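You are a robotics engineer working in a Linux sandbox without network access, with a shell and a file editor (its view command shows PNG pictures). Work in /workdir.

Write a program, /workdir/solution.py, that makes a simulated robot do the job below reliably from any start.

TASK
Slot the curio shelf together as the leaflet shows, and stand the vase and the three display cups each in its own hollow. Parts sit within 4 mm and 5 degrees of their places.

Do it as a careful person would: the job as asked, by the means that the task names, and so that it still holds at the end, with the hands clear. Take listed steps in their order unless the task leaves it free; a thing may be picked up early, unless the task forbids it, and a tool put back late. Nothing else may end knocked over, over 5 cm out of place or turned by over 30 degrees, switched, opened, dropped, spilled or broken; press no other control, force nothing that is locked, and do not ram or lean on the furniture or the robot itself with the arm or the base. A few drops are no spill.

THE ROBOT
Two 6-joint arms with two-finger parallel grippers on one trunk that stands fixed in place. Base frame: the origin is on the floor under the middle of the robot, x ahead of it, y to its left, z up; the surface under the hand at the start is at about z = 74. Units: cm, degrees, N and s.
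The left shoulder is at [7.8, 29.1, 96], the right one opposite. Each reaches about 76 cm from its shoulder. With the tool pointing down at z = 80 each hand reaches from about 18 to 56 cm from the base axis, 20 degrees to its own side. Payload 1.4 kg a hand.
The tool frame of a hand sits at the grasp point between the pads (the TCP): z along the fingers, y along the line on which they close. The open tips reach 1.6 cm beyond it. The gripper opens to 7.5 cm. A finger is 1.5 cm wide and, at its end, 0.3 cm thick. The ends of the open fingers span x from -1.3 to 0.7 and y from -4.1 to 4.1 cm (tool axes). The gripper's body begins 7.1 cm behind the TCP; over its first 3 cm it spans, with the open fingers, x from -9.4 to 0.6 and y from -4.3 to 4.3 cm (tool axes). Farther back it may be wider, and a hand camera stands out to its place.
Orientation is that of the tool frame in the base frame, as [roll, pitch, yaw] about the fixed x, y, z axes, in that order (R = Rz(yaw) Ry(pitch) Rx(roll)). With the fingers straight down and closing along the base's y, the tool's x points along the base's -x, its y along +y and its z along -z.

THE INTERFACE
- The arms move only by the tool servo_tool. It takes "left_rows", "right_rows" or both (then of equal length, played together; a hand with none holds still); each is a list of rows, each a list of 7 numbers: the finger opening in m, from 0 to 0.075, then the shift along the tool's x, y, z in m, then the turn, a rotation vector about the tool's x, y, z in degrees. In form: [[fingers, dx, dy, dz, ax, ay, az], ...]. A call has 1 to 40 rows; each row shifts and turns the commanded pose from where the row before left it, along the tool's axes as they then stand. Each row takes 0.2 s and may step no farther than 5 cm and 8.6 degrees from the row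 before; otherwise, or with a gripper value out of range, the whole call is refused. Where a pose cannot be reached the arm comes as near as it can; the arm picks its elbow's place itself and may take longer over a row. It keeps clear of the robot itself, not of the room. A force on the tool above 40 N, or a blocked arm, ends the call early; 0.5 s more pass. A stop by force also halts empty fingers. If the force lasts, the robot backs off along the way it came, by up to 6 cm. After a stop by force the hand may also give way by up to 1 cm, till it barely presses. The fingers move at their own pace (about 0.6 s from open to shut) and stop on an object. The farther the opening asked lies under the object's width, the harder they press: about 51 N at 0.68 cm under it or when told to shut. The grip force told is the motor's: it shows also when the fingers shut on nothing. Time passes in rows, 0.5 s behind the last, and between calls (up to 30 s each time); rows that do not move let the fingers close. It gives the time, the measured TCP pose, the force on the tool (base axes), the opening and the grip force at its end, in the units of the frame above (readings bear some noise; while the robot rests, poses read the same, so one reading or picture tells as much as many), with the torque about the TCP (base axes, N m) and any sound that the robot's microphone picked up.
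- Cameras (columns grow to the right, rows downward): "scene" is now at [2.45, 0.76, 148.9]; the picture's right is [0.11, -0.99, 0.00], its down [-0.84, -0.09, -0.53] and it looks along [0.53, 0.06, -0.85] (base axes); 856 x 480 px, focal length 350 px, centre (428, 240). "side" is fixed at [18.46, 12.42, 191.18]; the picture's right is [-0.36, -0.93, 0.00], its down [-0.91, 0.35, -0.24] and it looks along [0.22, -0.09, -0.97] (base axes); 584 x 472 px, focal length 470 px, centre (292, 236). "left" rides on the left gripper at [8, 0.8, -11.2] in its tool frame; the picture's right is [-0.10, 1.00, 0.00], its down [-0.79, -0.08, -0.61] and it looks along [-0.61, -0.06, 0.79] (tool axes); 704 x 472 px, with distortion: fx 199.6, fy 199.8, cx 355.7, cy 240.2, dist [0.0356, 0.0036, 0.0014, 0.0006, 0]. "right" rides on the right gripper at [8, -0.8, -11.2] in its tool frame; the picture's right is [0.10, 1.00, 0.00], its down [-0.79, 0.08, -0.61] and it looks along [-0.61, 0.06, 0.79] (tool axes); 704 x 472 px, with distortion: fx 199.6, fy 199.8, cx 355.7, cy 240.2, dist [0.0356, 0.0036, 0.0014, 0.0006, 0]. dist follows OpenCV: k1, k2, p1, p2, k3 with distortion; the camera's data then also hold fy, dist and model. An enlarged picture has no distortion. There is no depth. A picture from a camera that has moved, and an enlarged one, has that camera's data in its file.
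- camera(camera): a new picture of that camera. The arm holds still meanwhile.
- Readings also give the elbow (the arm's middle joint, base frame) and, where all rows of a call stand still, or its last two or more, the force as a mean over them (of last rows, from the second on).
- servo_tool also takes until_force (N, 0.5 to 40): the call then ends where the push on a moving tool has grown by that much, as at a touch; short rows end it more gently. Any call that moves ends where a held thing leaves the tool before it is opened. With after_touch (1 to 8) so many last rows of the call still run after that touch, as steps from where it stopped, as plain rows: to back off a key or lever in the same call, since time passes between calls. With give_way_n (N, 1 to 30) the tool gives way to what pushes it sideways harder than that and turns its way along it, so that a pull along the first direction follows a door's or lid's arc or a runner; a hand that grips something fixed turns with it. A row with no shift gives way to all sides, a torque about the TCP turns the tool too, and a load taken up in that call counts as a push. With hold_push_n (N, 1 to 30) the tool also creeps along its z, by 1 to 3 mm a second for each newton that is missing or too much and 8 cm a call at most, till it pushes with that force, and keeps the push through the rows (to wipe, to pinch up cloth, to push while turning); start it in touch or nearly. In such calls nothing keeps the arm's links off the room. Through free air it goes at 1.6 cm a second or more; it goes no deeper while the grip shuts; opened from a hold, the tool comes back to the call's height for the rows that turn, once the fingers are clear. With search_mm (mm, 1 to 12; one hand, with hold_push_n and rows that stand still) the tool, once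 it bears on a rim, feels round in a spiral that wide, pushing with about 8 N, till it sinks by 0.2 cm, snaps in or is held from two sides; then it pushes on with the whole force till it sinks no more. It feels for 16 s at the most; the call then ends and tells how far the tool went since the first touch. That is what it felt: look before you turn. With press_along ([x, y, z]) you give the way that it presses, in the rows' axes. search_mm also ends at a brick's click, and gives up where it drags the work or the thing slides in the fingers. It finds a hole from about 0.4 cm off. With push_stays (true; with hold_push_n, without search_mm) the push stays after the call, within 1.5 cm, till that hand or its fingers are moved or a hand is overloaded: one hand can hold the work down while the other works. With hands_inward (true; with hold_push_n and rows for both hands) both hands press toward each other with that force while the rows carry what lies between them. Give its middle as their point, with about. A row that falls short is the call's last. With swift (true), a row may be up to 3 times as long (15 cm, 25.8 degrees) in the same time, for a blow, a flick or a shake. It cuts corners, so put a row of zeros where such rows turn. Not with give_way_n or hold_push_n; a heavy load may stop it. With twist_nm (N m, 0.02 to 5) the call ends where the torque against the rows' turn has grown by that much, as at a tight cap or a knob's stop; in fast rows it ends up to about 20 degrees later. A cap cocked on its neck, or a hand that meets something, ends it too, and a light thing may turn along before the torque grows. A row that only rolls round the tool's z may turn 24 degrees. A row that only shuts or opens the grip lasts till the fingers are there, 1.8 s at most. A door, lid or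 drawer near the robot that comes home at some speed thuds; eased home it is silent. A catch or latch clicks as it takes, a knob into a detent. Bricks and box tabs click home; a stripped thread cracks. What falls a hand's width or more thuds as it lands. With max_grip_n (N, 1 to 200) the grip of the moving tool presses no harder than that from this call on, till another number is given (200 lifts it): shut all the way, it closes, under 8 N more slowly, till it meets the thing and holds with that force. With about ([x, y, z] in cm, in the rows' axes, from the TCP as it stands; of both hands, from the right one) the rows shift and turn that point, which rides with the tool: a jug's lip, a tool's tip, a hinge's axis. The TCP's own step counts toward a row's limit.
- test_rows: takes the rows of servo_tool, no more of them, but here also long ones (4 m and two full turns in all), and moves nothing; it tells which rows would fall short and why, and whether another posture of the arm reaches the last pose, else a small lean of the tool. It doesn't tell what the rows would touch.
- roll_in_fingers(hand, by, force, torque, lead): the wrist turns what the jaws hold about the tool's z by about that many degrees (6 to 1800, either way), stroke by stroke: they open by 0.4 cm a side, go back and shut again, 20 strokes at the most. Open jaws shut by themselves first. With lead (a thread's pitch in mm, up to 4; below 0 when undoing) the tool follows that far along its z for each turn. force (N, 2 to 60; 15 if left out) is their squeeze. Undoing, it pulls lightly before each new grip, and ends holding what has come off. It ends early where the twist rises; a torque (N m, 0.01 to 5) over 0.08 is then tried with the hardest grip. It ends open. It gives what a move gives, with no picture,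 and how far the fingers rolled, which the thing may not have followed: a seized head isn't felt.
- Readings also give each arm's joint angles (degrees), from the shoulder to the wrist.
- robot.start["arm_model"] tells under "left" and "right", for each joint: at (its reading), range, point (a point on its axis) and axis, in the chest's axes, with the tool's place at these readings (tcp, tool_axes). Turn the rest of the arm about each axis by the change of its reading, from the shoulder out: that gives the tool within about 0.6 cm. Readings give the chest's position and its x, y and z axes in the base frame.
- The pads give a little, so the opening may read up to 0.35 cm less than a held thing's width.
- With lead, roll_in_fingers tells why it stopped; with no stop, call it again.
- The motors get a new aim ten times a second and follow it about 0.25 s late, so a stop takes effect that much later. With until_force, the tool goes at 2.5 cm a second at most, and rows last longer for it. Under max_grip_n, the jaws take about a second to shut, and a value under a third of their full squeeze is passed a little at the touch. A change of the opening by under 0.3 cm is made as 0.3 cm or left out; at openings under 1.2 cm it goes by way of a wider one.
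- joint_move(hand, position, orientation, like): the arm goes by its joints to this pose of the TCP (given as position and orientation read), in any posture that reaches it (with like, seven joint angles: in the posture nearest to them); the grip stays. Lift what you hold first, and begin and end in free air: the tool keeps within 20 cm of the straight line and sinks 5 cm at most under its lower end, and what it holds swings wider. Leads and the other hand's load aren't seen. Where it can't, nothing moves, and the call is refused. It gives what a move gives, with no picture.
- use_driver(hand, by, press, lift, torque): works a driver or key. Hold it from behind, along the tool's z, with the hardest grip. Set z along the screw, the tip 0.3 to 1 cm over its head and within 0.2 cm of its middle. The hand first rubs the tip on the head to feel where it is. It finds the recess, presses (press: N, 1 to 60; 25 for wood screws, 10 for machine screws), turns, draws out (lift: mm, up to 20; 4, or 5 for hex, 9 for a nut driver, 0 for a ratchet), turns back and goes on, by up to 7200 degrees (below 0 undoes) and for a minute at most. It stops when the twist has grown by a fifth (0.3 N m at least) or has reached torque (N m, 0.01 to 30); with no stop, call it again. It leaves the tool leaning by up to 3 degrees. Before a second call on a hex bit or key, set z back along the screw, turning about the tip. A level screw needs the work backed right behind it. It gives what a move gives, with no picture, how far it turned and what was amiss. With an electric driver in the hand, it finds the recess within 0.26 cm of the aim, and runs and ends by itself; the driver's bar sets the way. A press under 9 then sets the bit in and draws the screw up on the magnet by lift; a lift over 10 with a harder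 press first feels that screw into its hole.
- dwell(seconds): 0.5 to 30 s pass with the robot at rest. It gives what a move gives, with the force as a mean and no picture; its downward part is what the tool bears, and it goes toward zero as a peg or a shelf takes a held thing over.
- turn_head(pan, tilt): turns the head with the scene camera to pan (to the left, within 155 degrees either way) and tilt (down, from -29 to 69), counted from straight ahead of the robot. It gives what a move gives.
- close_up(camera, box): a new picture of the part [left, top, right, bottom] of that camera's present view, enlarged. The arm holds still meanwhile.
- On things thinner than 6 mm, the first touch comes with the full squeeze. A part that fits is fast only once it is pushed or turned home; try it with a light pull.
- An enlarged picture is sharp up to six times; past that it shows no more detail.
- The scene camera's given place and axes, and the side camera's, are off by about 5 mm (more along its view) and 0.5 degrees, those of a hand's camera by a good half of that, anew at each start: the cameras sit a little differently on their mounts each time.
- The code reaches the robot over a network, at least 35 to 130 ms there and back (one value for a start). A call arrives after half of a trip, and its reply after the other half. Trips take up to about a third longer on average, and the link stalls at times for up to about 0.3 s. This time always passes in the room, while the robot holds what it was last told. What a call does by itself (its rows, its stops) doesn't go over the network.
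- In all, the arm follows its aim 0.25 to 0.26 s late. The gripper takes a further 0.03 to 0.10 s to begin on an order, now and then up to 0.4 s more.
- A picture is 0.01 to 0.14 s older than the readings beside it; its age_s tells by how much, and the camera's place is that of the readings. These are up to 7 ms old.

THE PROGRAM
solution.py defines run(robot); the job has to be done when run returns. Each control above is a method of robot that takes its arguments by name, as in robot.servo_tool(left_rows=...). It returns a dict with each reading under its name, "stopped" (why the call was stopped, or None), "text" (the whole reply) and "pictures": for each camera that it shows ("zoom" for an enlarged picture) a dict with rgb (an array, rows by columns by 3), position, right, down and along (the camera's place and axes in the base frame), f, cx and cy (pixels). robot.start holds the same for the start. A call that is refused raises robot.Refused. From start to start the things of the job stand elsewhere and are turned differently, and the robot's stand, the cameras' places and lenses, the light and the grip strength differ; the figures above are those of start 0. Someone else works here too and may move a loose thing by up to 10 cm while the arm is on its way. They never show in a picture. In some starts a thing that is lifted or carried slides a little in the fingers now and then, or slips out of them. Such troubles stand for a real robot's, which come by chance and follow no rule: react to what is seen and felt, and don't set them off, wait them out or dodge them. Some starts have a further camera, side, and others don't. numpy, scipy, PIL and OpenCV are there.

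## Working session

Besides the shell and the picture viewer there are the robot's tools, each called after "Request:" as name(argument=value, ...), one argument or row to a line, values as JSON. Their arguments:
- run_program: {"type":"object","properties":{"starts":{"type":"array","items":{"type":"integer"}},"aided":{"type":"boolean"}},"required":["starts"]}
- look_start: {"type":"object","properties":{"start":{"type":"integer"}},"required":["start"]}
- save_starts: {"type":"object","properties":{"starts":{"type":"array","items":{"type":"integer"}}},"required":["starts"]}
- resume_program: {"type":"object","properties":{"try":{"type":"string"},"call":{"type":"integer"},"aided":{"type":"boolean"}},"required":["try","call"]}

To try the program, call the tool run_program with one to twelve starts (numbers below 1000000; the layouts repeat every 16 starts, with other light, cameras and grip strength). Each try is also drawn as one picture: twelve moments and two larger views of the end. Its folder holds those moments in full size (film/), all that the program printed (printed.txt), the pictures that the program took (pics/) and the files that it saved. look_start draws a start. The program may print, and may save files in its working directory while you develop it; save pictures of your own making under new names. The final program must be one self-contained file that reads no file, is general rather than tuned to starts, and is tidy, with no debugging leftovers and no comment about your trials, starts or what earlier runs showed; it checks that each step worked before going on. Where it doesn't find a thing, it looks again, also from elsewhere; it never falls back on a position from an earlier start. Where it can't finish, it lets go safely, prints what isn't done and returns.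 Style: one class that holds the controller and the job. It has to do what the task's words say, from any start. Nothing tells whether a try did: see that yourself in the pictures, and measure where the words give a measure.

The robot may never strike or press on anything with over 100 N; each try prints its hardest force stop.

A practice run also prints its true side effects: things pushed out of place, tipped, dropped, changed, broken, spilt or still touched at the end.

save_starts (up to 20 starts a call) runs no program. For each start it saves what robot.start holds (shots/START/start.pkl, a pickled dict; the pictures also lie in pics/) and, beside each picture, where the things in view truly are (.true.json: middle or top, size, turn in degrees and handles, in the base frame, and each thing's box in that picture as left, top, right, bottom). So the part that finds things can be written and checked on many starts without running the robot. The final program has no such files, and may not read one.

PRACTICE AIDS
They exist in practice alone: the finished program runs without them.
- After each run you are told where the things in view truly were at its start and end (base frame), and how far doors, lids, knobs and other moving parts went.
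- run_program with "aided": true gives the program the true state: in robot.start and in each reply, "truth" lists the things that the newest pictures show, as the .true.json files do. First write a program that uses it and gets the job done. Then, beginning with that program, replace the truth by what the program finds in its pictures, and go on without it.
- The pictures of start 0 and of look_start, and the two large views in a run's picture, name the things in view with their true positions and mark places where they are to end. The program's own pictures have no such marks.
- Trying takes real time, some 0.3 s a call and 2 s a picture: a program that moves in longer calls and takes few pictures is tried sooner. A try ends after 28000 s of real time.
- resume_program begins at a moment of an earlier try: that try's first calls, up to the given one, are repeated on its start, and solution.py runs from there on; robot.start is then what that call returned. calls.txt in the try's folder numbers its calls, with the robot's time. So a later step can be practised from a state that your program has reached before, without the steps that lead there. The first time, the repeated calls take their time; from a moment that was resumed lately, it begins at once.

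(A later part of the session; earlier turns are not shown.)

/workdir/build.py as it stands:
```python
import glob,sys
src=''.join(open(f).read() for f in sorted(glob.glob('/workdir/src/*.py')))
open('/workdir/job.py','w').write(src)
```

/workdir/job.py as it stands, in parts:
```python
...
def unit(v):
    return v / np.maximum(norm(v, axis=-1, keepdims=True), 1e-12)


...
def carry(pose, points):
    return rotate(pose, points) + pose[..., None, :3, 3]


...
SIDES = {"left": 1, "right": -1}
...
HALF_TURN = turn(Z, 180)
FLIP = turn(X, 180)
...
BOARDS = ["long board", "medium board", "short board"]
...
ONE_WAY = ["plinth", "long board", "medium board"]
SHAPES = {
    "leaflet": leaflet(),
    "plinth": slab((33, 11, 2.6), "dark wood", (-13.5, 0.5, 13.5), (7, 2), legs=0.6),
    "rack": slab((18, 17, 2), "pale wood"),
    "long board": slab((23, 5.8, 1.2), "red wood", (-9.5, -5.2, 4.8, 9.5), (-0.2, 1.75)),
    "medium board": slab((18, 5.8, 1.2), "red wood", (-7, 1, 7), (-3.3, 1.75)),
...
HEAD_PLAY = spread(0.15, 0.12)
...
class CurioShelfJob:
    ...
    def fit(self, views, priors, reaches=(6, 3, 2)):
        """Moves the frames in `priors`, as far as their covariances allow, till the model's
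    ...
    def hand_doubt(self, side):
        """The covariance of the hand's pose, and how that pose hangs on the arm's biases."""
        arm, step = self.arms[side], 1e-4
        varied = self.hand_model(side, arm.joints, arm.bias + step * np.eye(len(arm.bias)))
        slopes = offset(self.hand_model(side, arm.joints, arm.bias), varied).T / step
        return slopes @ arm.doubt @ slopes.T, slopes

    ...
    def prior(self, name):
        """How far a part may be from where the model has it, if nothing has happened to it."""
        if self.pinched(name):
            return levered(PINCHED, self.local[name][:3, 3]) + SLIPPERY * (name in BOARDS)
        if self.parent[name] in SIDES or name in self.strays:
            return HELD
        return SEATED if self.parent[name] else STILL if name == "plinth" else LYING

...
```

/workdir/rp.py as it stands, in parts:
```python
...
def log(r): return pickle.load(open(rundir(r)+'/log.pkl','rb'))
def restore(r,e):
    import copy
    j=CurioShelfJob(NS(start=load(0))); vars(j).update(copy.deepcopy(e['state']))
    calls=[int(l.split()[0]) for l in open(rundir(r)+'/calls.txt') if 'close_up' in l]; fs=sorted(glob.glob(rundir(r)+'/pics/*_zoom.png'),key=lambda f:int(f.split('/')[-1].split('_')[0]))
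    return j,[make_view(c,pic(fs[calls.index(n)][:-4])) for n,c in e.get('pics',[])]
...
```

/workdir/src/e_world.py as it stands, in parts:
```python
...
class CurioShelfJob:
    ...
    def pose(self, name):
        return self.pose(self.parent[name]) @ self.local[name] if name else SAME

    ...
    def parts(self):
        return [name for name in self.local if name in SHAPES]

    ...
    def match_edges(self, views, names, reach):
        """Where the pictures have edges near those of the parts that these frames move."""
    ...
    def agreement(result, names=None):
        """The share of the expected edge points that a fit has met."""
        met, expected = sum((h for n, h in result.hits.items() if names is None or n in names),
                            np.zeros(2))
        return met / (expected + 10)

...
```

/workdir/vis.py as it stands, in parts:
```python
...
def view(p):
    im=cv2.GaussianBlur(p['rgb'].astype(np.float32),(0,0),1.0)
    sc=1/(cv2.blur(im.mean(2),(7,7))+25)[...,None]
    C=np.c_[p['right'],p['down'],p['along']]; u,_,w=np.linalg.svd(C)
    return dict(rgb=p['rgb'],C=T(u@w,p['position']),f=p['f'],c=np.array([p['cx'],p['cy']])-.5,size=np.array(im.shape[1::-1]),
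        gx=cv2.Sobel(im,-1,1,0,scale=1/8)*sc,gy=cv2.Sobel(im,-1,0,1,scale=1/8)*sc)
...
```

```bash
cd /workdir; ls runs | tr '\n' ' '; echo; grep -l "left the tool" runs/*/log.txt | tr '\n' ' '; echo; grep -h "left the tool" runs/*/printed.txt | wc -l; cat tr.py; cat rp.py
```

```text
002_start13 003_start13 004_start0 004_start13 005_start13 006_start13 007_start0 008_start0 009_start0 010_start16 010_start17 010_start18 010_start19 010_start20 010_start21 010_start22 010_start23 011_start24 011_start25 011_start26 011_start27 011_start28 011_start29 011_start30 011_start31 012_start0 013_start2 014_start2 015_start2 016_start0 016_start11 016_start12 016_start4 016_start7 016_start9 017_start4 018_start0 019_start0 019_start11 019_start12 019_start7 019_start9 020_start0 020_start11 020_start12 020_start7 020_start9 021_start32 021_start33 021_start36 021_start39 021_start41 021_start43 021_start44 021_start46 022_start49 022_start52 022_start56 022_start57 022_start59 022_start60 022_start61 022_start62 023_start64 023_start66 023_start67 023_start68 023_start69 023_start70 023_start76 023_start79 024_start64 024_start67 024_start71 024_start74 024_start80 024_start81 024_start82 024_start83 024_start84 024_start85 024_start86 024_start88 025_start101 025_start96 025_start97 025_start99 026_start101 026_start102 026_start103 026_start105 026_start107 026_start96 026_start97 026_start98 027_start200 027_start201 028_start96 029_start96 030_start100 030_start105 030_start106 030_start109 030_start110 030_start111 030_start97 030_start98 031_start112 031_start113 031_start114 031_start115 031_start117 031_start118 031_start120 031_start122 031_start124 031_start125 031_start126 031_start127 032_start120 033_start100 034_start202 034_start203 034_start204 034_start205 034_start206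 034_start207 034_start208 034_start209 034_start210 034_start211 034_start212 034_start213 035_start128 035_start129 035_start130 035_start131 035_start133 035_start134 035_start136 035_start138 
runs/021_start32/log.txt runs/024_start74/log.txt runs/030_start97/log.txt runs/031_start120/log.txt runs/031_start127/log.txt runs/035_start129/log.txt runs/035_start131/log.txt 
2
"""truth track: python tr.py RUN_startS 'name' a b"""
import sys,pickle,glob
log=pickle.load(open(glob.glob(f'runs/{sys.argv[1]}*/log.pkl')[0],'rb')); a,b=map(int,sys.argv[3:5]); last=None
for e in log:
    if a<=e['n']<=b and 'truth' in e:
        r=[(t['centre'],t.get('yaw'),t.get('tilt')) for t in e['truth'] if t['name'].startswith(sys.argv[2])]
        if r and r!=last: print(e['n'],r); last=r
"""replay: python rp.py RUN [call numbers] -> overlays in v/a.png (before=red, after=green)"""
import sys,glob,pickle,cv2,numpy as np
import os
if not os.environ.get("NOBUILD"): exec(open("/workdir/build.py").read())
from job import *; from lib0 import load,pic; from mont import mont; from types import SimpleNamespace as NS
np.set_printoptions(precision=2,suppress=True,linewidth=200)
def rundir(r): return glob.glob('/workdir/runs/%s*'%r)[0]
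def log(r): return pickle.load(open(rundir(r)+'/log.pkl','rb'))
def restore(r,e):
    import copy
    j=CurioShelfJob(NS(start=load(0))); vars(j).update(copy.deepcopy(e['state']))
    calls=[int(l.split()[0]) for l in open(rundir(r)+'/calls.txt') if 'close_up' in l]; fs=sorted(glob.glob(rundir(r)+'/pics/*_zoom.png'),key=lambda f:int(f.split('/')[-1].split('_')[0]))
    return j,[make_view(c,pic(fs[calls.index(n)][:-4])) for n,c in e.get('pics',[])]
def overlay(j,view,z=1,g=.7,im=None,col=(0,255,0)):
    if im is None:
        im=np.ascontiguousarray((255*(view.rgb/255.)**g).astype(np.uint8)[:,:,::-1])
        if z!=1: im=cv2.resize(im,None,fx=z,fy=z,interpolation=cv2.INTER_CUBIC)
    for n,(P,D) in j.visible_edges(view,j.parts()).items():
        for u in j.spots(view,carry(j.pose(n),P)):
            u=(u+.5)*z-.5; cv2.circle(im,(int(u[0]*16),int(u[1]*16)),12,col,-1,cv2.LINE_AA,4)
    return im
if __name__=='__main__':
    r=sys.argv[1]; ims=[]
    for e in log(r):
        if 'pics' in e and str(e['n']) in sys.argv[2:]:
            j,views=restore(r,e); j.local=e['after']
            for v in views:
                im=overlay(j,v); im=im if v.camera=='scene' else np.ascontiguousarray(im[::-1,::-1]); cv2.putText(im,str(e['n']),(5,20),0,.7,(0,255,255),2); ims.append(im)
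    mont(ims,'/workdir/v/a.png',cols=2,g=1)
```

```bash
cd /workdir; for f in runs/021_start32 runs/024_start74 runs/030_start97 runs/031_start120 runs/031_start127 runs/035_start129 runs/035_start131; do echo "== $f"; grep -B3 -A4 "left the tool" $f/log.txt | grep -v "^Setback" | cut -c1-230 | head -24; done; grep -h Setback runs/034*/printed.txt runs/027*/printed.txt| sort | uniq -c
```

```text
== runs/021_start32
[112 232s]   look l medium board ag 0.90/0.91 hand [0.15 0.17 0.08] 0.5° part [ 0.09  0.04 -0.  ] 0.3°
[114 236s]   look l medium board ag 0.86/0.80 hand [-0.05  0.   -0.02] 0.1° part [ 0.02  0.   -0.  ] 0.0°
[115 238s]   width 5.71 51.3
   !! call 116 ['stopped in row 6 (left hand): the held thing left the tool; the commanded pose is now the measured one'] [-10.1, 13.3, 0.0, 136.6, 30.4, 73.0, -92.8] [-0.2, -10.9, 0.0, 74.3, 50.1, 89.9, 0.1]
[123 251s] SURVEY 2s missing [] built 3 off {}
[123 251s] TAKE left medium board w 5.8 at [-4.32  0.    1.38] q [-27.  28. 132.  26.  74.  69.]
[125 263s]   look l medium board ag 0.89/0.92 hand [ 0.   -0.15  0.01] 0.8° part [ 0.03  0.   -0.04] 0.1°
[127 267s]   look l medium board ag 0.89/0.91 hand [ 0.   -0.01 -0.02] 0.1° part [ 0.    0.03 -0.04] 0.0°
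== runs/024_start74
[211 434s]   look l vase ag 0.78/0.79 hand [-0.07  0.    0.11] 0.2° part [-0.02  0.02 -0.  ] 0.0°
[213 438s]   look l vase ag 0.64/0.72 hand [-0.08 -0.18 -0.06] 0.5° part [ 0.01 -0.01 -0.  ] 0.0°
[214 440s]   width 2.6 17.2
   !! call 215 ['stopped in row 9 (left hand): the held thing left the tool; the commanded pose is now the measured one'] [-9.7, 46.1, 0.0, 78.7, 7.6, 92.0, 1.3] [0.1, -9.2, 0.0, 73.7, 49.8, 90.4, -0.3]
[222 453s] SURVEY 2s missing [] built 5 off {}
[222 453s] TAKE left vase w 2.6 at [-0.55 -0.46  4.74] q [ -5.  51.  75.  12. 116.  24.]
[224 463s]   look l vase ag 0.82/0.86 hand [ 0.22 -0.5  -0.07] 0.9° part [-0.02 -0.04 -0.08] 0.2°
[226 468s]   look l vase ag 0.80/0.82 hand [-0.01  0.   -0.02] 0.0° part [ 0.02 -0.   -0.06] 0.2°
== runs/030_start97
[374 798s]   width 5.74 58.6
[376 801s]   look l long board ag 0.83/0.79 hand [-0.06  0.02 -0.17] 0.1° part [-0.02  0.06  0.02] 0.6°
[376 801s] HANDOVER long board [32.17  3.48 99.41] cost 4.7
   !! call 377 ['stopped in row 6 (left hand): the held thing left the tool; the commanded pose is now the measured one'] [33.7, 33.2, 0.0, 87.4, 44.4, 70.2, -38.8] [0.0, -9.7, 0.0, 74.8, 49.5, 90.5, 0.3]
[384 815s] SURVEY 6s missing [] built 7 off {}
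[384 815s] TAKE left long board w 5.8 at [3.23 0.   1.35] q [ 36.  49.  87.  33.  66. -55.]
[386 827s]   look l long board ag 0.92/0.81 hand [ 0.25  0.26 -0.06] 0.6° part [ 0.02 -0.01 -0.04] 0.4°
[388 831s]   look l long board ag 0.85/0.83 hand [ 0.03  0.02 -0.  ] 0.1° part [ 0.02 -0.02 -0.01] 0.5°
== runs/031_start120
[138 284s]   look l medium board ag 0.85/0.86 hand [ 0.01  0.02 -0.01] 0.0° part [ 0.01 -0.    0.  ] 0.0°
[140 287s]   look l medium board ag 0.91/0.88 hand [0.06 0.05 0.02] 0.2° part [ 0.03 -0.01  0.  ] 0.0°
[141 288s]   width 5.72 57.6
   !! call 142 ['stopped in row 9 (left hand): the held thing left the tool; the commanded pose is now the measured one'] [13.6, 12.1, 0.0, 135.3, 27.7, 73.2, -83.3] [0.5, -10.5, 0.0, 73.1, 50.4, 90.7, -0.3]
[149 301s] SURVEY 7s missing [] built 3 off {}
[149 301s] TAKE left medium board w 5.8 at [-4.51  0.    1.33] q [ 17.  22. 135.  24. 102. 101.]
[151 314s]   look l medium board ag 0.92/0.92 hand [ 0.1  -0.9   0.19] 0.7° part [-0.04 -0.01  0.01] 0.1°
[153 319s]   look l medium board ag 0.93/0.89 hand [ 0.01 -0.73  0.18] 0.3° part [-0.04 -0.02  0.02] 0.1°
--
[249 511s]   width 2.55 16.5
[251 514s]   look l vase ag 0.86/0.89 hand [ 0.1   0.21 -0.07] 0.7° part [-0.07  0.03 -0.02] 0.6°
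[251 514s] PLACE left vase on plinth
   !! call 252 ['stopped in row 7 (left hand): the held thing left the tool; the commanded pose is now the measured one'] [-13.3, 16.2, 0.0, 97.8, 27.7, 85.8, -3.0] [0.7, -10.1, 0.0, 75.2, 49.2, 90.7, 0.1]
[259 525s] SURVEY 4s missing [] built 5 off {}
[263 525s] SURVEY 3s missing [] built 5 off {}
== runs/031_start127
[135 271s] PLACE left medium board on None
[138 281s]   look l medium board ag 0.84/0.90 hand [-0.26  0.34 -0.47] 0.7° part [-0.01 -0.   -0.  ] 0.2° err [0.17 0.04 0.05] yaw -0.1
        miss 1.35 above [1.61 2.09] lean 2.3  at [-0.94  0.87]
   !! call 139 ['stopped in row 12 (left hand): the held thing left the tool; the commanded pose is now the measured one'] [15.6, 23.5, 0.0, 141.6, 14.3, 63.0, 88.0] [-0.5, -11.1, 0.0, 73.4, 50.7, 89.6, -0.5]
[146 295s] SURVEY 9s missing [] built 3 off {}
[146 295s] TAKE left medium board w 5.8 at [1.   0.   1.31] q [ 29.  21. 138.  12.  55. -77.]
[148 308s]   look l medium board ag 0.95/0.94 hand [-0.29 -0.22  0.2 ] 0.7° part [-0.03  0.02  0.1 ] 0.4°
[150 312s]   look l medium board ag 0.91/0.90 hand [-0.25 -0.17  0.04] 0.6° part [ 0.    0.01 -0.02] 0.4°
== runs/035_start129
[138 279s]   look l medium board ag 0.90/0.88 hand [ 0.    0.01 -0.02] 0.1° part [0.02 0.01 0.  ] 0.0°
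[139 281s]   width 5.72 59.1
[141 284s]   look l medium board ag 0.82/0.81 hand [-0.14  0.01 -0.05] 0.4° part [-0.05 -0.   -0.03] 0.5°
   !! call 142 ['stopped in row 6 (left hand): the held thing left the tool; the commanded pose is now the measured one'] [23.8, 9.6, 0.0, 124.7, 35.2, 77.5, -74.2] [0.0, -10.8, 0.0, 73.6, 50.4, 90.3, 0.1]
[149 297s] SURVEY 4s missing [] built 3 strays {'medium board': ([37.1, 14.7, 75.1], 0.97, [([36.8, 14.8, 75.5], 15)])} off {}
[149 297s] TAKE left medium board w 1.35 at [-8.32 -0.24  1.35] q [ 13.  23. 131.   8.  93.  11.]
[151 308s]   look l medium board ag 0.83/0.86 hand [-0.26 -0.28  0.13] 0.4° part [-0.17 -0.04  0.43] 0.8°
[153 312s]   look l medium board ag 0.91/0.89 hand [-0.02 -0.03 -0.02] 0.2° part [-0.01  0.    0.03] 0.5°
== runs/035_start131
[485 1024s]   width 4.89 16.3
[487 1027s]   look r yellow cup ag 0.83/0.73 hand [-0.03  0.06 -0.2 ] 0.2° part [-0.24  0.03  0.26] 0.5°
[487 1027s] PLACE right yellow cup on plinth
   !! call 488 ['heard: thud', 'stopped in row 7 (right hand): the held thing left the tool; the commanded pose is now the measured one'] [-0.1, -11.0, 0.0, 75.0, 50.3, 89.8, 0.7] [49.1, 20.3, 0.0, 93.5, 21.5, 72.5, -18.9]
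[495 1041s] SURVEY 3s missing [] built 8 strays {'yellow cup': ([32.7, 10.7, 75.5], 1.0, [([33.5, 10.9, 75.5], 0)])} off {}
[495 1041s] TAKE right yellow cup w 5.1 at [ 0.09 -0.51  1.32] q [ 50.  42. 105.  -3.  58. -40.]
[497 1053s]   look r yellow cup ag 0.81/0.75 hand [ 0.29 -0.15 -0.18] 0.3° part [ 0.06 -0.01  0.03] 0.4°
[499 1057s]   look r yellow cup ag 0.69/0.69 hand [ 0.03 -0.04 -0.06] 0.3° part [ 0.07 -0.06  0.02] 0.5°
      1 Setback: the left arm stopped: stopped in row 6 (left hand): the held thing left the tool; the commanded pose is now the measured one.
      1 Setback: the left arm stopped: stopped in row 9 (left hand): the held thing left the tool; the commanded pose is now the measured one.
      1 Setback: the medium board isn't where it was.
      4 Setback: the red cup doesn't sit right.
      1 Setback: the short board isn't where it was.
      1 Setback: the short upright 2 isn't where it was.
      1 Setback: the short upright 5 isn't where it was.
      7 Setback: the vase is out of reach.
```

```bash
cd /workdir; cat src/a_geometry.py | sed -n 1,30p; cat src/b_shapes.py
```

```text
"""Slots the curio shelf together and stands the vase and the cups in their hollows.

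The program keeps a model of the parts, the hands and the cameras, and fits its edges to the
pictures. For each step of the leaflet it plans a grip, with a hand-over if need be, brings the
part over its place under the cameras, lowers it and looks whether it sits there. After a
setback it draws back, surveys the table anew and goes on from what it sees.

Lengths are in cm and joint angles in degrees. A pose is a 4 x 4 matrix; a twist is a
shift followed by a rotation vector in radians. Most helpers also take stacks of them.
"""
from contextlib import suppress
from functools import partial
from itertools import pairwise, product
from types import SimpleNamespace

import cv2
import numpy as np
from numpy.linalg import inv, norm
from scipy.linalg import block_diag
from scipy.optimize import nnls
from scipy.spatial import ConvexHull
from scipy.spatial.transform import Rotation

# ---------------------------------------------------------------------------- geometry

X, Y, Z = np.eye(3)
SAME = np.eye(4)
NO_POINTS = np.empty((0, 3))
DEGREE = np.pi / 180
TABLE = 74.0
# ---------------------------------------------------------------------------- the kit

EDGE_STEP = 0.1
TENON = 1.4
THICKNESS = 1.2
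ROUNDING = np.array([0.02, 0.05, 0.07])
HOLLOW_DEPTH = 0.3
HALF_TURN = turn(Z, 180)
FLIP = turn(X, 180)
HALF_TURNS = np.array([SAME, HALF_TURN, FLIP, FLIP @ HALF_TURN])

# Mean and spread of redness, blueness and lightness, as logarithms against the table top.
COLOURS = {
    "table": ((0, 0, 0), (0.05, 0.04, 0.45)),
    "dark wood": ((0.22, -0.13, -1.1), (0.1, 0.1, 0.4)),
    "red wood": ((0.47, -0.4, -0.8), (0.13, 0.16, 0.5)),
    "pale wood": ((0.04, -0.25, -0.15), (0.08, 0.12, 0.5)),
    "white": ((-0.03, 0.1, 0.2), (0.05, 0.05, 0.25)),
    "blue": ((-0.25, 0.55, -0.9), (0.2, 0.3, 0.7)),
    "yellow": ((0.22, -0.9, -0.65), (0.13, 0.35, 0.7)),
    "red": ((0.9, -0.4, -1.1), (0.3, 0.3, 0.7)),
}


def solid(corners):
    """A convex solid: its planes, and a ball around it."""
    corners = np.asarray(corners, float)
    centre = corners.mean(0)
    planes = np.unique(ConvexHull(corners).equations.round(5), axis=0)
    return planes, centre, norm(corners - centre, axis=1).max()


def block(low, high):
    return solid(list(product(*zip(low, high))))


def placed(pose, solids):
    back = inv(pose)
    return [(planes @ back, carry(pose, centre)[0], radius) for planes, centre, radius in solids]


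def padded(solids, by):
    return [(planes - [0, 0, 0, by], centre, radius + 2 * by) for planes, centre, radius in solids]


def clearance(points, solids, enough=np.inf):
    """The distance of each point to the nearest solid, told up to `enough`."""
    flat = points.reshape(-1, 3)
    gap = np.full(len(flat), float(enough))
    for planes, centre, radius in solids:
        near = np.flatnonzero(dot(flat - centre, flat - centre) < (radius + enough) ** 2)
        outside = (planes[:, :3] @ flat[near].T + planes[:, 3:]).max(0)
        gap[near] = np.minimum(gap[near], outside)
    return gap.reshape(points.shape[:-1])


def hidden(eye, points, solids):
    """Which of the points lie clearly behind a solid, seen from the eye."""
    rays = unit(points - eye)
    points = points - 0.3 * rays
    behind = np.zeros(len(points), bool)
    for planes, centre, radius in solids:
        tangent = np.sqrt(max(dot(centre - eye, centre - eye) - radius ** 2, 0)) or -np.inf
        near = np.flatnonzero(rays @ (centre - eye) > tangent)
        start = planes[:, :3] @ eye + planes[:, 3] + 0.03
        change = (points[near] - eye) @ planes[:, :3].T + 1e-9
        crossing = -start / change
        enters = np.where(change < 0, crossing, 0).max(1, initial=0)
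        behind[near] |= enters < np.where(change > 0, crossing, 1).min(1, initial=1)
    return behind


def edge(start, end, faces, widths=(9, 9)):
    """Samples of an edge: point, direction, the two faces' normals and their widths.

    The direction's length is the sample's weight; the few of a short edge count for more."""
    start, end = np.array(start, float), np.array(end, float)
    way, length = unit(end - start), norm(end - start)
    along = np.arange(0.12, length - 0.1, EDGE_STEP)[:, None]
    weight = np.clip(np.sqrt(3 / length), 0.5, 2)
    common = np.concatenate([weight * way, *faces, widths])
    return np.c_[start + along * way, np.tile(common, (len(along), 1))]


def ring(centre, radius, normal):
    """Samples of a round edge on a flat face."""
    angle = np.arange(0, 2 * np.pi, EDGE_STEP / radius)[:, None]
    spokes = np.cos(angle) * Y + np.sin(angle) * np.cross(normal, Y)
    return np.c_[centre + radius * spokes, np.cross(normal, spokes),
                 np.tile(np.r_[normal, normal, 9, 9], (len(angle), 1))]


def border(corners, normal):
    """The edges between these corners on a flat face."""
    return [edge(a, b, (normal, normal)) for a, b in zip(corners, np.roll(corners, 1, 0))]


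def slab(size, colour, slots=(), hollow=None, legs=0):
    """A board or block, with slots at these places along it and a hollow (place, radius).

    Like every shape it has its half sizes, its edges, the convex solids that fill it, points
    inside and outside its colour, and a cloud of points that spans it."""
    half, axes, edges = np.array(size) / 2, np.eye(3), []
    body = half - legs / 2 * Z
    for k, s, t in product(range(3), (-1, 1), (-1, 1)):
        i, j = (k + 1) % 3, (k + 2) % 3
        middle, reach = half - body + body * (s * axes[i] + t * axes[j]), body * axes[k]
        edges.append(edge(middle - reach, middle + reach, (s * axes[i], t * axes[j]),
                          (size[j], size[i])))
    mouth = np.array([[-1, -1, 0], [1, -1, 0], [1, 1, 0], [-1, 1, 0]]) * [0.65, 1.65, 0]
    for x, side in product(slots, (1,) if legs else (1, -1)):
        edges += border(mouth + [x, 0, side * half[2]], side * Z)
    if hollow:
        edges.append(ring(np.array([hollow[0], 0, half[2]]), hollow[1], Z))
    rim = [(x, y, 1) for x in np.linspace(-1, 1, 6) for y in (-1, 1)] + [(-1, 0, 1), (1, 0, 1)]
    return SimpleNamespace(
        half=half, colour=colour, hollow=hollow,
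        edges=np.vstack(edges), solids=[block(-half, half)],
        inside=np.vstack([rim * (half - [0.7, 0.7, 0.3]), rim * half * [0.8, 0.65, 0.7]]),
        outside=rim * (half + [1.3, 1.3, -0.3]),
        cloud=np.vstack([rim * half, rim * half * [1, 1, -1]]))


def upright(body, holes):
    """A plate with rounded edges and a chamfered tenon at each end."""
    shoulder, edges, solids = body / 2, [], [block((-0.6, -2.9, -body / 2), (0.6, 2.9, body / 2))]
    neck, tip = shoulder + TENON - 0.3, shoulder + TENON
    face, side, end = np.array([0.6, 2.9, shoulder]) - ROUNDING
    for s in (-1, 1):
        edges += [ring(np.array([0.6 * s, 0, z]), 1.1, s * X) for z in holes]
        edges += [edge((face * s, side * t, -end), (face * s, side * t, end),
                       (s * X, t * Y), (5.8, 1.2)) for t in (-1, 1)]
    for s, up in product((-1, 1), (-1, 1)):
        z0, z1, z2 = up * end, up * neck, up * tip
        bevel_x, bevel_y = unit(1.2 * s * X + up * Z), unit(1.2 * s * Y + up * Z)
        edges += [
            edge((-face, side * s, z0), (face, side * s, z0), (s * Y, up * Z), (body, 1.3)),
            edge((0.35 * s, -1.35, z2), (0.35 * s, 1.35, z2), (bevel_x, up * Z), (0.2, 0.2)),
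            edge((-0.35, 1.35 * s, z2), (0.35, 1.35 * s, z2), (bevel_y, up * Z), (0.2, 0.2)),
            edge((0.6 * s, -1.6, z1), (0.6 * s, 1.6, z1), (bevel_x, s * X), (0.2, 0.2))]
        for t in (-1, 1):
            x, faces = face * t, (t * X, s * Y)
            edges += [edge((x, 1.6 * s, z0), (x, side * s, z0), (t * X, up * Z), (body, 1.2)),
                      edge((x, 1.6 * s, z0), (x, 1.6 * s, z1), faces, (3.2, 1.2)),
                      edge((x, 1.6 * s, z1), (0.35 * t, 1.35 * s, z2),
                           (unit(1.2 * t * X + up * Z), bevel_y), (0.2, 0.2))]
    corners = np.array(list(product((-1, 1), repeat=3)))
    solids.append(solid(np.vstack([corners * [0.6, 1.6, neck], corners * [0.35, 1.35, tip]])))
    rim = [(0, y, z) for z in np.linspace(-1, 1, 4) for y in (-1, 1)]
    half = np.array([0.6, 2.9, tip])
    return SimpleNamespace(
        half=half, colour="red wood", edges=np.vstack(edges), solids=solids,
        inside=np.vstack([rim * np.array([0, 2.2, shoulder - 0.6]), [Z * neck, -Z * neck]]),
        outside=rim * (half + 1.3),
        cloud=np.vstack([corners * [0.6, 2.9, shoulder], corners * [0.4, 1.4, tip],
                         rim * half * 0.6]))


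def vessel(profile, colour, waist=None):
    """A round thing from its (radius, height) profile; convex above and below the waist."""
    profile = np.array(profile, float) - [0, np.max(profile, 0)[1] / 2]
    arc = np.r_[0, np.cumsum(norm(np.diff(profile, axis=0), axis=1))]
    fine = np.stack([np.interp(np.arange(0, arc[-1], 0.04), arc, p) for p in profile.T], 1)
    slope = unit(np.gradient(cv2.GaussianBlur(fine, (1, 7), 0, borderType=cv2.BORDER_REPLICATE),
                             axis=0))

    def spun(section, count):
        turns = turn(Z, np.linspace(0, 360, count + 1))
        return rotate(turns, np.insert(section, 1, 0, axis=1))

    pieces = [profile[1:-1]] if waist is None else [profile[1:waist + 1], profile[waist:-1]]
    radius, top = profile.max(0)
    return SimpleNamespace(
        half=np.array([radius, radius, top]), colour=colour, edges=None,
        surface=np.concatenate([spun(fine, 90), spun(slope[:, ::-1] * [1, -1], 90)], -1),
        solids=[solid(spun(np.r_[p[:-1:2], p[-1:]], 10).reshape(-1, 3)) for p in pieces],
        inside=spun(profile[2:-1:2] * [0.55, 0.9], 4)[1:].reshape(-1, 3),
        outside=spun(np.array([[radius + 1.6, 0]]), 8)[1:].reshape(-1, 3),
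        cloud=spun(profile[1:-1:2], 8)[1:].reshape(-1, 3))


def leaflet():
    """The folded card that stands behind the plinth."""
    half = np.array([21.1, 9.65, 13.05])
    face = np.array([[-1, -1, -1], [1, -1, -1], [1, 0.58, 1], [-1, 0.58, 1]]) * half
    rim = np.vstack([np.linspace(a, b, 6) for a, b in zip(face, np.roll(face, 1, 0))])
    middle = face.mean(0)
    return SimpleNamespace(
        half=half, colour="white", edges=np.vstack(border(face, unit(Z - 1.7 * Y))),
        solids=[solid(np.vstack([face, face[:2] * [1, -1, 1]]))], cloud=rim,
        inside=middle + (rim - middle) * 0.96, outside=middle + (rim - middle) * 1.06)


CUP = [(1.1, 0), (1.34, 0), (1.36, 0.21), (1.6, 0.32), (1.96, 0.61), (2.22, 1.04), (2.34, 1.6),
       (2.4, 2.3), (2.52, 2.62), (2.56, 2.78), (2.46, 2.88), (2.33, 2.92), (2.18, 2.85),
       (2.08, 2.63)]
VASE = [(1.3, 0), (1.65, 0), (1.75, 0.4), (2.07, 1.71), (2.41, 3.1), (2.48, 4.7), (2.2, 5.7),
        (1.05, 7.3), (1.02, 8.2), (1.03, 9.0), (1.33, 9.46), (1.26, 9.6), (1.0, 9.6)]
POSTS = [f"short upright {k}" for k in range(1, 6)]
UPRIGHTS = POSTS + ["tall upright"]
BOARDS = ["long board", "medium board", "short board"]
VESSELS = ["blue cup", "yellow cup", "red cup", "vase"]
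ONE_WAY = ["plinth", "long board", "medium board"]
SHAPES = {
    "leaflet": leaflet(),
    "plinth": slab((33, 11, 2.6), "dark wood", (-13.5, 0.5, 13.5), (7, 2), legs=0.6),
    "rack": slab((18, 17, 2), "pale wood"),
    "long board": slab((23, 5.8, 1.2), "red wood", (-9.5, -5.2, 4.8, 9.5), (-0.2, 1.75)),
    "medium board": slab((18, 5.8, 1.2), "red wood", (-7, 1, 7), (-3.3, 1.75)),
    "short board": slab((15, 5.8, 1.2), "red wood", (-5, 5), (0, 1.75)),
    "tall upright": upright(13.2, (-3.3, 3.3)),
    **dict.fromkeys(POSTS, upright(6, (0,))),
    **{f"{colour} cup": vessel(CUP, colour) for colour in ("blue", "yellow", "red")},
    "vase": vessel(VASE, "white", waist=7),
}

# The leaflet's steps: the part, where its underside's middle goes in the plinth's frame,
# and the steps on which it rests.
STEPS = [
    ("short upright", -13.5, -0.1, ()), ("short upright", 0.5, -0.1, ()),
    ("tall upright", 13.5, -0.1, ()),
    ("medium board", -6.5, 7.3, (0, 1)),
    ("blue cup", -9.8, 8.5 - HOLLOW_DEPTH, (3,)), ("vase", 7, 0.9, ()),
    ("short upright", -5.5, 7.1, (3,)),
    ("long board", 4, 14.5, (2, 6)),
    ("yellow cup", 3.8, 15.7 - HOLLOW_DEPTH, (7,)),
    ("short upright", -1.2, 14.3, (7,)), ("short upright", 8.8, 14.3, (7,)),
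    ("short board", 3.8, 21.7, (9, 10)),
    ("red cup", 3.8, 22.9 - HOLLOW_DEPTH, (11,)),
]


def parts_for(step):
    return POSTS if STEPS[step][0] == "short upright" else [STEPS[step][0]]


def seat(step):
    """The pose of a step's part in the plinth's frame."""
    return shift(STEPS[step][1], 0, STEPS[step][2] + SHAPES[parts_for(step)[0]].half[2])


def rack_seats(name):
    """The poses in which an upright can stand in the rack, in the rack's frame."""
    x, y = np.transpose(list(product((-6, 0, 6), (-4.8, 4.8))))
    return shift(x, y, 1 - TENON + SHAPES[name].half[2])


def feet(name):
    """The points of a part that have to meet their slots, tenons or hollow."""
    length, _, half = SHAPES[name].half
    aside = X * (length - 2) if name in BOARDS else Y * 1.6 * (name in UPRIGHTS)
    return np.array([aside, -aside]) - half * Z


def rests(name):
    """The ways in which a part can rest on the table: its pose there and the yaws to try."""
    half = SHAPES[name].half
    standing, lying = shift(z=half[2]), shift(z=half[0]) @ turn(Y, 90)
    if name == "leaflet":
        return [(standing, range(-124, -54, 2))]
    if name == "vase":
        return [(standing, [0]), (lying, range(0, 360, 15))]
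    if name in VESSELS:
        return [(standing, [0]), (standing @ FLIP, [0])]
    return [(lying if name in UPRIGHTS else standing, range(0, 180, 5))]


def safe_rests(name):
    """The poses in which a part can be set down on the table, the steadiest first."""
    rest = rests(name)[0][0]
    if name in VESSELS:
        return [rest] if name == "vase" else [rest, rest @ FLIP]
    on_edge = shift(z=SHAPES[name].half[1]) @ turn(X, [90, -90])
    return [rest, rest @ (HALF_TURN if name in UPRIGHTS else FLIP), *on_edge]


def symmetries(name):
    """The turns that leave a part looking the same."""
    if name in VESSELS:
        return turn(Z, np.arange(0, 360, 20))
    if name in UPRIGHTS:
        return HALF_TURNS
    return np.array([SAME] if name in ONE_WAY else [SAME, HALF_TURN])


# ---------------------------------------------------------------------------- the hands

WIDE_OPEN = 7.5
FINGERTIP = 1.6
# The hand in the tool's frame: one finger with its pad at y = 0, the body and the camera.
FINGER = np.array([(-0.9, 0, 1.6), (0.7, 0, 1.6), (-0.9, 0.3, 1.6), (0.7, 0.3, 1.6),
                   (-10.2, 0, -5.6), (0.9, 0, -5.6), (-10.2, 2.3, -5.6), (0.9, 2.3, -5.6),
                   (-9.4, 0, -7.1), (0.6, 2.3, -7.1), (0.6, 0, -7.1), (-9.4, 2.3, -7.1)])
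FINGER_SOLIDS = {side: [solid(FINGER * [1, side, 1])] for side in (-1, 1)}
HAND_SOLIDS = [block((-9.4, -4.3, -10.1), (0.6, 4.3, -7.1)),
               block((-7.6, -3.3, -19), (-1, 3.3, -10))]
CAMERA_SOLIDS = [block((7.3, -2, -13.8), (10.3, 2, -10.8)),
                 block((-1, -1.3, -13.5), (8, 1.3, -11.5))]
# The arm's links and the chest, each in its own frame, and the space that the hands leave free.
LINK_SOLIDS = [block((-3.5, -3.5, -3), (3.5, 3.5, UPPER_ARM + 3))]
WRIST_SOLIDS = [block((-10, -3.3, 4), (3, 3.3, 10.6))]
CHEST_SOLIDS = [block((-15, -41, -10), (15.8, 41, -6.3))]
BODY_SPACE = [block((-15, -42, -11), (17.3, 42, -5.5)), block((-8, -4, -7), (4, 4, 60))]

# Balls that fill the hand: their centres, the side to which each opens, and their radii.
FINGER_BALLS = [(-0.7, 1.45, 0.15), (0.5, 1.45, 0.15), (-2, 0, 0.35), (0.4, 0, 0.35),
                (-4, -2.3, 0.65), (-1.8, -2.3, 0.65), (0.2, -2.3, 0.65), (-6.6, -4, 0.9),
                (-0.1, -4, 0.9)] + [(x, -5.9, 1.15) for x in (-9, -6, -3, -0.3)]
BALL_CENTRES, BALL_SIDES, BALL_RADII = np.hsplit(np.array(
    [(x, side * r, z, side, r) for x, z, r in FINGER_BALLS for side in (-1, 1)]
    + [(x, y, -8.6, 0, 1.7) for x in (-7.8, -4.4, -1) for y in (-2.7, 0, 2.7)]
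    + [(-4.3, 0, -13, 0, 3.5), (1, 0, -12.5, 0, 1.3), (4.5, 0, -12.5, 0, 1.3),
       (8.8, -0.7, -12.3, 0, 1.5), (8.8, 0.7, -12.3, 0, 1.5)]), [3, 4])
WRIST_BALLS = np.array([(0, 0, WRIST_LINK), (-6.5, 0, WRIST_LINK)])
# The same with the seven balls of the forearm and wrist, and the room that each should have.
ARM_RADII = np.r_[BALL_RADII[:, 0], np.full(7, 4.3)]
ARM_MARGINS = np.r_[0.5 + 0.13 * norm(BALL_CENTRES - FINGERTIP * Z, axis=1), np.full(7, 3.5)]


def hand_balls(opening):
    return BALL_CENTRES + np.multiply.outer(opening, BALL_SIDES * Y / 2)


def hand_solids(opening):
    return HAND_SOLIDS + [s for side, finger in FINGER_SOLIDS.items()
                          for s in placed(shift(y=side * opening / 2), finger)]


def grips(turns, points, yaws, tilts, beyond, width, opening, cost=0.0):
    """Grips from above on the part turned in these ways, with the fingertips reaching
    `beyond` each point. A positive tilt lowers the side of the hand that has the camera."""
    found = []
    for turned, point, yaw, tilt in product(turns, points, yaws, tilts):
        corner = 0 if beyond else 0.8 * abs(np.sin(tilt * DEGREE))
        pose = (turned @ shift(*(point + corner * Z)) @ turn(Z, yaw) @ turn(Y, 180 - tilt)
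                @ shift(0.1 + 0.2 * beyond, 0, beyond - FINGERTIP))
        found.append(SimpleNamespace(pose=pose, width=width, opening=opening, cost=(
            cost + ((tilt - 12) / 50) ** 2 + (point[0] / 9) ** 2)))
    return found


def regripped(grip, pose):
    return SimpleNamespace(**{**vars(grip), "pose": pose})


def grips_for(name):
    """The grips in which a hand can hold a part, as tool poses in the part's frame.

    A board is held across its width, by its faces, or by the wall between a slot and its end;
    an upright by its faces from an end, across its width, or by its faces from a side; a vessel
    by its rim or, once it has tipped over, by its belly."""
    length, _, top = SHAPES[name].half
    flat, around = range(-35, 41, 10), range(0, 360, 20)
    if name in BOARDS:
        wall = 1.85 if name == "short board" else 1.35
        return (grips([SAME, FLIP], [(x, 0, -0.4) for x in (-4, -2, 0, 2, 4)], (0, 180), flat, 0,
                      5.8, WIDE_OPEN)
                + grips(turn(X, [90, -90]), [(x, 0, 1.6) for x in (-2.5, 0, 2.5)], (0, 180),
                        range(-30, 46, 15), 1.3, THICKNESS, 3.6)
                + grips(HALF_TURNS, [(length - wall / 2, 0, -0.3)], (90, 270), range(5, 46, 10),
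                        0, wall, wall + 0.9, cost=2))
    if name in UPRIGHTS:
        return (grips(HALF_TURNS, [(0, 0, top - 2.3)], (90,), range(-30, 81, 10), 1.2,
                      THICKNESS, 3.6)
                + grips(HALF_TURNS @ turn(Y, 90), [(x, 0, -0.4) for x in (2.6 - top, 0, top - 2.6)],
                        (0,), flat, 0, 5.8, WIDE_OPEN, cost=1)
                + grips(HALF_TURNS @ turn(X, 90), [(0, y, 1.6) for y in (4 - top, 0, top - 4)],
                        (90,), (-20, 0, 20, 40), 1.3, THICKNESS, 3.6, cost=4))
    if name == "vase":
        mouth, belly = (0, 0, top - 0.3), (0, 0, -0.7)
        return (grips([SAME], [mouth], range(0, 360, 10), range(-20, 81, 10), 0.9, 2.6, 5)
                + grips([SAME], [belly], range(0, 360, 30), (-110, -90, -70, 90, 110), 1, 4.9, 7,
                        cost=2))
    return (grips([SAME], [(0, 0, top - 0.2)], around, range(-20, 79, 7), 1.2, 5.1, 7)
            + grips([FLIP], [(0, 0, 1.35 - top)], around, range(-20, 61, 10), 0.9, 4.8, 7, cost=2))


def clashes(givers, takers):
    """For each pair of grips on one part, the cost of the two hands' nearness."""
    def gaps(holders, others):
        ways = np.array([g.pose for g in others])[:, None] @ shift(z=[0, -2.5, -5])
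        balls = carry(ways, hand_balls([[g.opening] for g in others]))
        hands = [placed(g.pose, hand_solids(g.opening) + CAMERA_SOLIDS) for g in holders]
        return np.array([(clearance(balls, hand, 6) - BALL_RADII.T).min((1, 2)) for hand in hands])

    gap = np.minimum(gaps(givers, takers), gaps(takers, givers).T)
    return np.where(gap > 0.9, 2 * np.maximum(1 - gap / 3, 0), np.inf)


GRIPS = {name: grips_for(name) for name in BOARDS + UPRIGHTS + VESSELS}
# The shut fingers set in a board's hollow, and an empty hand pointed at a spot from afar.
HOOKS = {name: grips(turn(X, [-25, 0, 25]), [(SHAPES[name].hollow[0], 0, 0.6 - HOLLOW_DEPTH)],
                     range(0, 360, 30), (-20, 0, 20, 40), 0, 0, 0) for name in BOARDS}
WATCHES = [grip for distance in (15, 22, 32) for grip in grips(
    [SAME], [np.zeros(3)], range(0, 360, 15), (20, 35, 50, 65), -distance, WIDE_OPEN, WIDE_OPEN)]
```

```bash
cd /workdir
cat t46.py; cat t47.py | head -30; cat sl.py
```

```text
import pickle,glob,numpy as np
R=[r for f in glob.glob('/tmp/face_*.pkl') for r in pickle.load(open(f,'rb'))]
for cam in ('survey','scene','hand'):
    for lo,hi in((-90,-30),(-30,-15),(-15,-5),(5,15),(15,30),(30,90)):
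        S=[r for r in R if (r[3] if r[3] in('scene','survey') else 'hand')==cam and lo<=r[-1]<hi and r[5]>=15]; A=np.array([r[5:] for r in S])
        if len(A)==0: continue
        print(cam,lo,hi,len(A),'n',np.percentile(A[:,0],[5,50,95]).round(),'tight',np.percentile(A[:,1]/A[:,0],[0,1,10,50,90,100]).round(2),'wide',np.percentile(A[:,2]/A[:,0],[0,1,10,50,90,100]).round(2))
        if lo>=15: print('    ',[(s[0],s[1],s[2],int(s[5]),int(s[7])) for s in S if s[7]/s[5]<.35][:6])
"""replay first surveys: any flips? cup margins"""
from rp import *
import time
def view_of(e):
    jp,f,c=e['survey']; return make_view('scene',dict(rgb=cv2.imdecode(jp,1),f=f,cx=c[0],cy=c[1]))
if __name__=='__main__':
  for r in sys.argv[1:]:
    e=[e for e in log(r) if 'survey' in e][0]; j,_=restore(r,e); v=view_of(e); t=time.time(); j.survey(v); out=''
    for n in BOARDS+VESSELS:
        if n not in j.local: out+=' MISSING '+n
        elif j.pose(n)[2,2]<.9: out+=' FLIPPED '+n
    dt=time.time()-t
    for n in VESSELS[:3]:
        if n in j.local:
            p=j.local[n]; a=j.search(v,n,[p],SHIFTED); b=j.search(v,n,[p@FLIP],SHIFTED); j.local[n]=p; out+=' %.2f/%.2f'%(a,b)
    print(r,'%.0fs'%dt,out,flush=True)
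"""compact log: python sl.py RUN from to"""
import sys,glob,re
L=open(glob.glob('/workdir/runs/%s*'%sys.argv[1])[0]+'/log.txt').read().replace('\n        miss',' | miss').split('\n'); on=False
for l in L:
    m=re.match(r'\[(\d+) ',l)
    if m: on=int(sys.argv[2])<=int(m[1])<=int(sys.argv[3])
    if on:
        l=re.sub(r'^\[(\d+) \d+s\]',r'\1',l); l=re.sub(r' +',' ',l); l=re.sub(r'(?<![\d])0\.','.',l).replace('[ ','[').replace(' ]',']')
        l=re.sub(r'look (\w) [a-z ]+\d? ag',r'\1',l); print(l[:230])
```

```bash
cd /workdir; cat > t48.py <<'E'
"""end-for-end and ring margins at logged looks"""
import sys,os
from rp import *
def ringstat(j,view,name):
    pose,(x,radius)=j.local[name],SHAPES[name].hollow
    rise=unit(carry(inv(j.pose(name)),j.pose(view.camera)[:3,3]))[0,2]
    j.local[name]=pose if rise>0 else pose@FLIP
    met=[w.max()>0.15 for _,part,pts,*_,ws in j.match_edges([view],[name],2) for p,w in zip(pts,ws) if part==name and np.isclose(norm(p[:2]-[x,0]),radius)]
    j.local[name]=pose
    return '%s r%.2f n%d m%.2f'%(view.camera[0],rise,len(met),np.mean(met) if met else -1)
for r in sys.argv[1:]:
    for e in log(r):
        if 'pics' in e and e['args'][1] in BOARDS and 'after' in e:
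            j,views=restore(r,e); j.local=dict(e['after']); side,name=e['args'][:2]
            hands={s:j.hand_doubt(s)[0] for s in SIDES if s in [j.parent[name]]+[j.parent[v.camera] for v in views]}
            priors={**hands,**{n:j.prior(n) for n in j.parts() if n!='leaflet'},'scene':HEAD_PLAY}
            L=dict(j.local); a=j.agreement(j.fit(views,{name:j.prior(name)}),[name]); j.local=dict(L); b=a
            rs=[ringstat(j,v,name) for v in views]
            if name in ONE_WAY:
                j.local[name]=L[name]@HALF_TURN; b=j.agreement(j.fit(views,{name:j.prior(name)}),[name])
            print(r,e['n'],name[:4],j.parent[name],'a %.2f d %.2f'%(a,b-a),rs,flush=True)
E
python build.py; export NOBUILD=1 OMP_NUM_THREADS=1; (python t48.py 035_start136 035_start131 035_start130 031_start112 031_start113 031_start114 > v/a48.txt 2>&1 &) ; python t48.py 035_start134 035_start129 031_start115 031_start117 031_start118 031_start120 > v/b48.txt 2>&1; sleep 20; cat v/a48.txt v/b48.txt | wc -l; cat v/a48.txt v/b48.txt | grep -v " shor " | awk '{print $8}' | sort -n | uniq -c | tr '\n' ';'; echo; cat v/a48.txt v/b48.txt | grep -v " shor " | awk '$8>-0.02' | cut -c1-170
```

```text
606
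      1 -0.43;      1 -0.39;      5 -0.38;      2 -0.37;      5 -0.36;      2 -0.35;      2 -0.34;      5 -0.33;      1 -0.32;      4 -0.31;      3 -0.30;      6 -0.29;      6 -0.28;      7 -0.27;      2 -0.26;      1 -0.25;      6 -0.24;     10 -0.23;      8 -0.22;      6 -0.21;     13 -0.20;     26 -0.19;     31 -0.18;     39 -0.17;     29 -0.16;     27 -0.15;     18 -0.14;     14 -0.13;     12 -0.12;     17 -0.11;     19 -0.10;      3 -0.09;      6 -0.08;     11 -0.07;      6 -0.06;      4 -0.05;      1 -0.04;      4 -0.03;      8 -0.02;     11 -0.01;      5 -0.00;      8 0.00;      3 0.01;      3 0.02;      2 0.03;      1 0.12;      2 0.13;      4 0.17;      1 0.18;      1 0.19;
035_start136 152 medi None a 0.71 d -0.00 ['r r-0.06 n0 m-1.00']
035_start136 154 medi None a 0.80 d -0.01 ['r r-0.04 n0 m-1.00']
035_start136 156 medi None a 0.85 d -0.01 ['r r-0.05 n0 m-1.00']
035_start136 467 long None a 0.69 d -0.00 ['l r-0.03 n0 m-1.00']
035_start136 469 long None a 0.82 d 0.00 ['l r-0.05 n0 m-1.00']
035_start136 471 long None a 0.86 d -0.01 ['l r-0.03 n0 m-1.00']
035_start136 473 long None a 0.84 d -0.01 ['l r-0.02 n0 m-1.00']
035_start136 478 long left a 0.84 d 0.00 ['l r-0.04 n0 m-1.00']
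035_start136 481 long left a 0.72 d 0.13 ['r r0.04 n0 m-1.00', 's r0.60 n35 m0.57']
035_start136 484 long left a 0.70 d 0.13 ['r r0.03 n0 m-1.00', 's r0.60 n35 m0.66']
035_start136 487 long left a 0.71 d 0.12 ['r r0.05 n0 m-1.00', 's r0.60 n36 m0.47']
035_start136 495 long right a 0.63 d 0.19 ['r r0.04 n0 m-1.00', 's r0.72 n26 m0.38']
035_start136 497 long right a 0.66 d 0.17 ['l r0.34 n21 m0.71']
035_start136 501 long right a 0.67 d 0.17 ['r r0.04 n0 m-1.00', 's r0.74 n28 m0.39', 'l r0.32 n27 m0.63']
035_start136 505 long right a 0.68 d 0.17 ['r r0.04 n0 m-1.00', 's r0.75 n30 m0.43', 'l r0.35 n28 m0.46']
035_start136 510 long right a 0.63 d 0.18 ['r r0.04 n0 m-1.00', 's r0.76 n31 m0.32', 'l r0.39 n28 m0.54']
035_start136 515 long plinth a 0.66 d 0.17 ['r r-0.03 n0 m-1.00', 's r0.74 n45 m0.38', 'l r0.38 n34 m0.53']
035_start131 364 long right a 0.61 d 0.02 ['r r0.06 n2 m1.00']
035_start131 367 long right a 0.84 d -0.00 ['r r0.05 n0 m-1.00', 's r-0.31 n0 m-1.00']
035_start131 370 long right a 0.66 d 0.03 ['r r0.05 n0 m-1.00', 's r-0.29 n0 m-1.00']
035_start131 373 long right a 0.76 d 0.03 ['r r0.06 n0 m-1.00', 's r-0.27 n0 m-1.00']
035_start131 376 long right a 0.79 d 0.01 ['r r0.06 n0 m-1.00', 's r-0.28 n0 m-1.00']
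035_start131 389 long None a 0.82 d -0.01 ['l r0.03 n0 m-1.00']
035_start131 391 long None a 0.70 d -0.01 ['l r0.07 n0 m-1.00']
035_start131 393 long None a 0.74 d 0.00 ['l r0.07 n0 m-1.00']
035_start131 396 long left a 0.71 d 0.00 ['l r0.04 n0 m-1.00']
035_start131 422 long None a 0.84 d 0.00 ['l r0.03 n0 m-1.00']
035_start131 426 long None a 0.74 d -0.00 ['l r0.08 n0 m-1.00']
035_start131 429 long left a 0.82 d 0.00 ['l r0.08 n0 m-1.00']
035_start130 390 long left a 0.76 d -0.01 ['l r0.04 n0 m-1.00']
031_start113 359 long left a 0.83 d -0.01 ['r r0.07 n0 m-1.00', 's r0.42 n0 m-1.00']
031_start113 364 long right a 0.72 d -0.01 ['r r0.05 n0 m-1.00']
031_start114 321 long left a 0.75 d 0.00 ['l r-0.04 n0 m-1.00']
035_start129 174 medi right a 0.74 d -0.01 ['r r-0.05 n0 m-1.00']
035_start129 381 long left a 0.85 d 0.02 ['r r0.06 n0 m-1.00', 's r0.41 n0 m-1.00']
035_start129 386 long right a 0.75 d 0.02 ['r r0.04 n0 m-1.00']
031_start115 317 long left a 0.77 d 0.01 ['l r0.06 n0 m-1.00']
031_start117 149 medi left a 0.82 d 0.00 ['r r-0.05 n0 m-1.00', 's r0.61 n0 m-1.00']
031_start117 370 long right a 0.87 d -0.00 ['r r-0.06 n0 m-1.00']
031_start118 310 long right a 0.84 d -0.01 ['l r0.07 n0 m-1.00', 's r0.56 n12 m0.92']
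031_start120 411 long right a 0.72 d 0.01 ['r r-0.05 n0 m-1.00']
```

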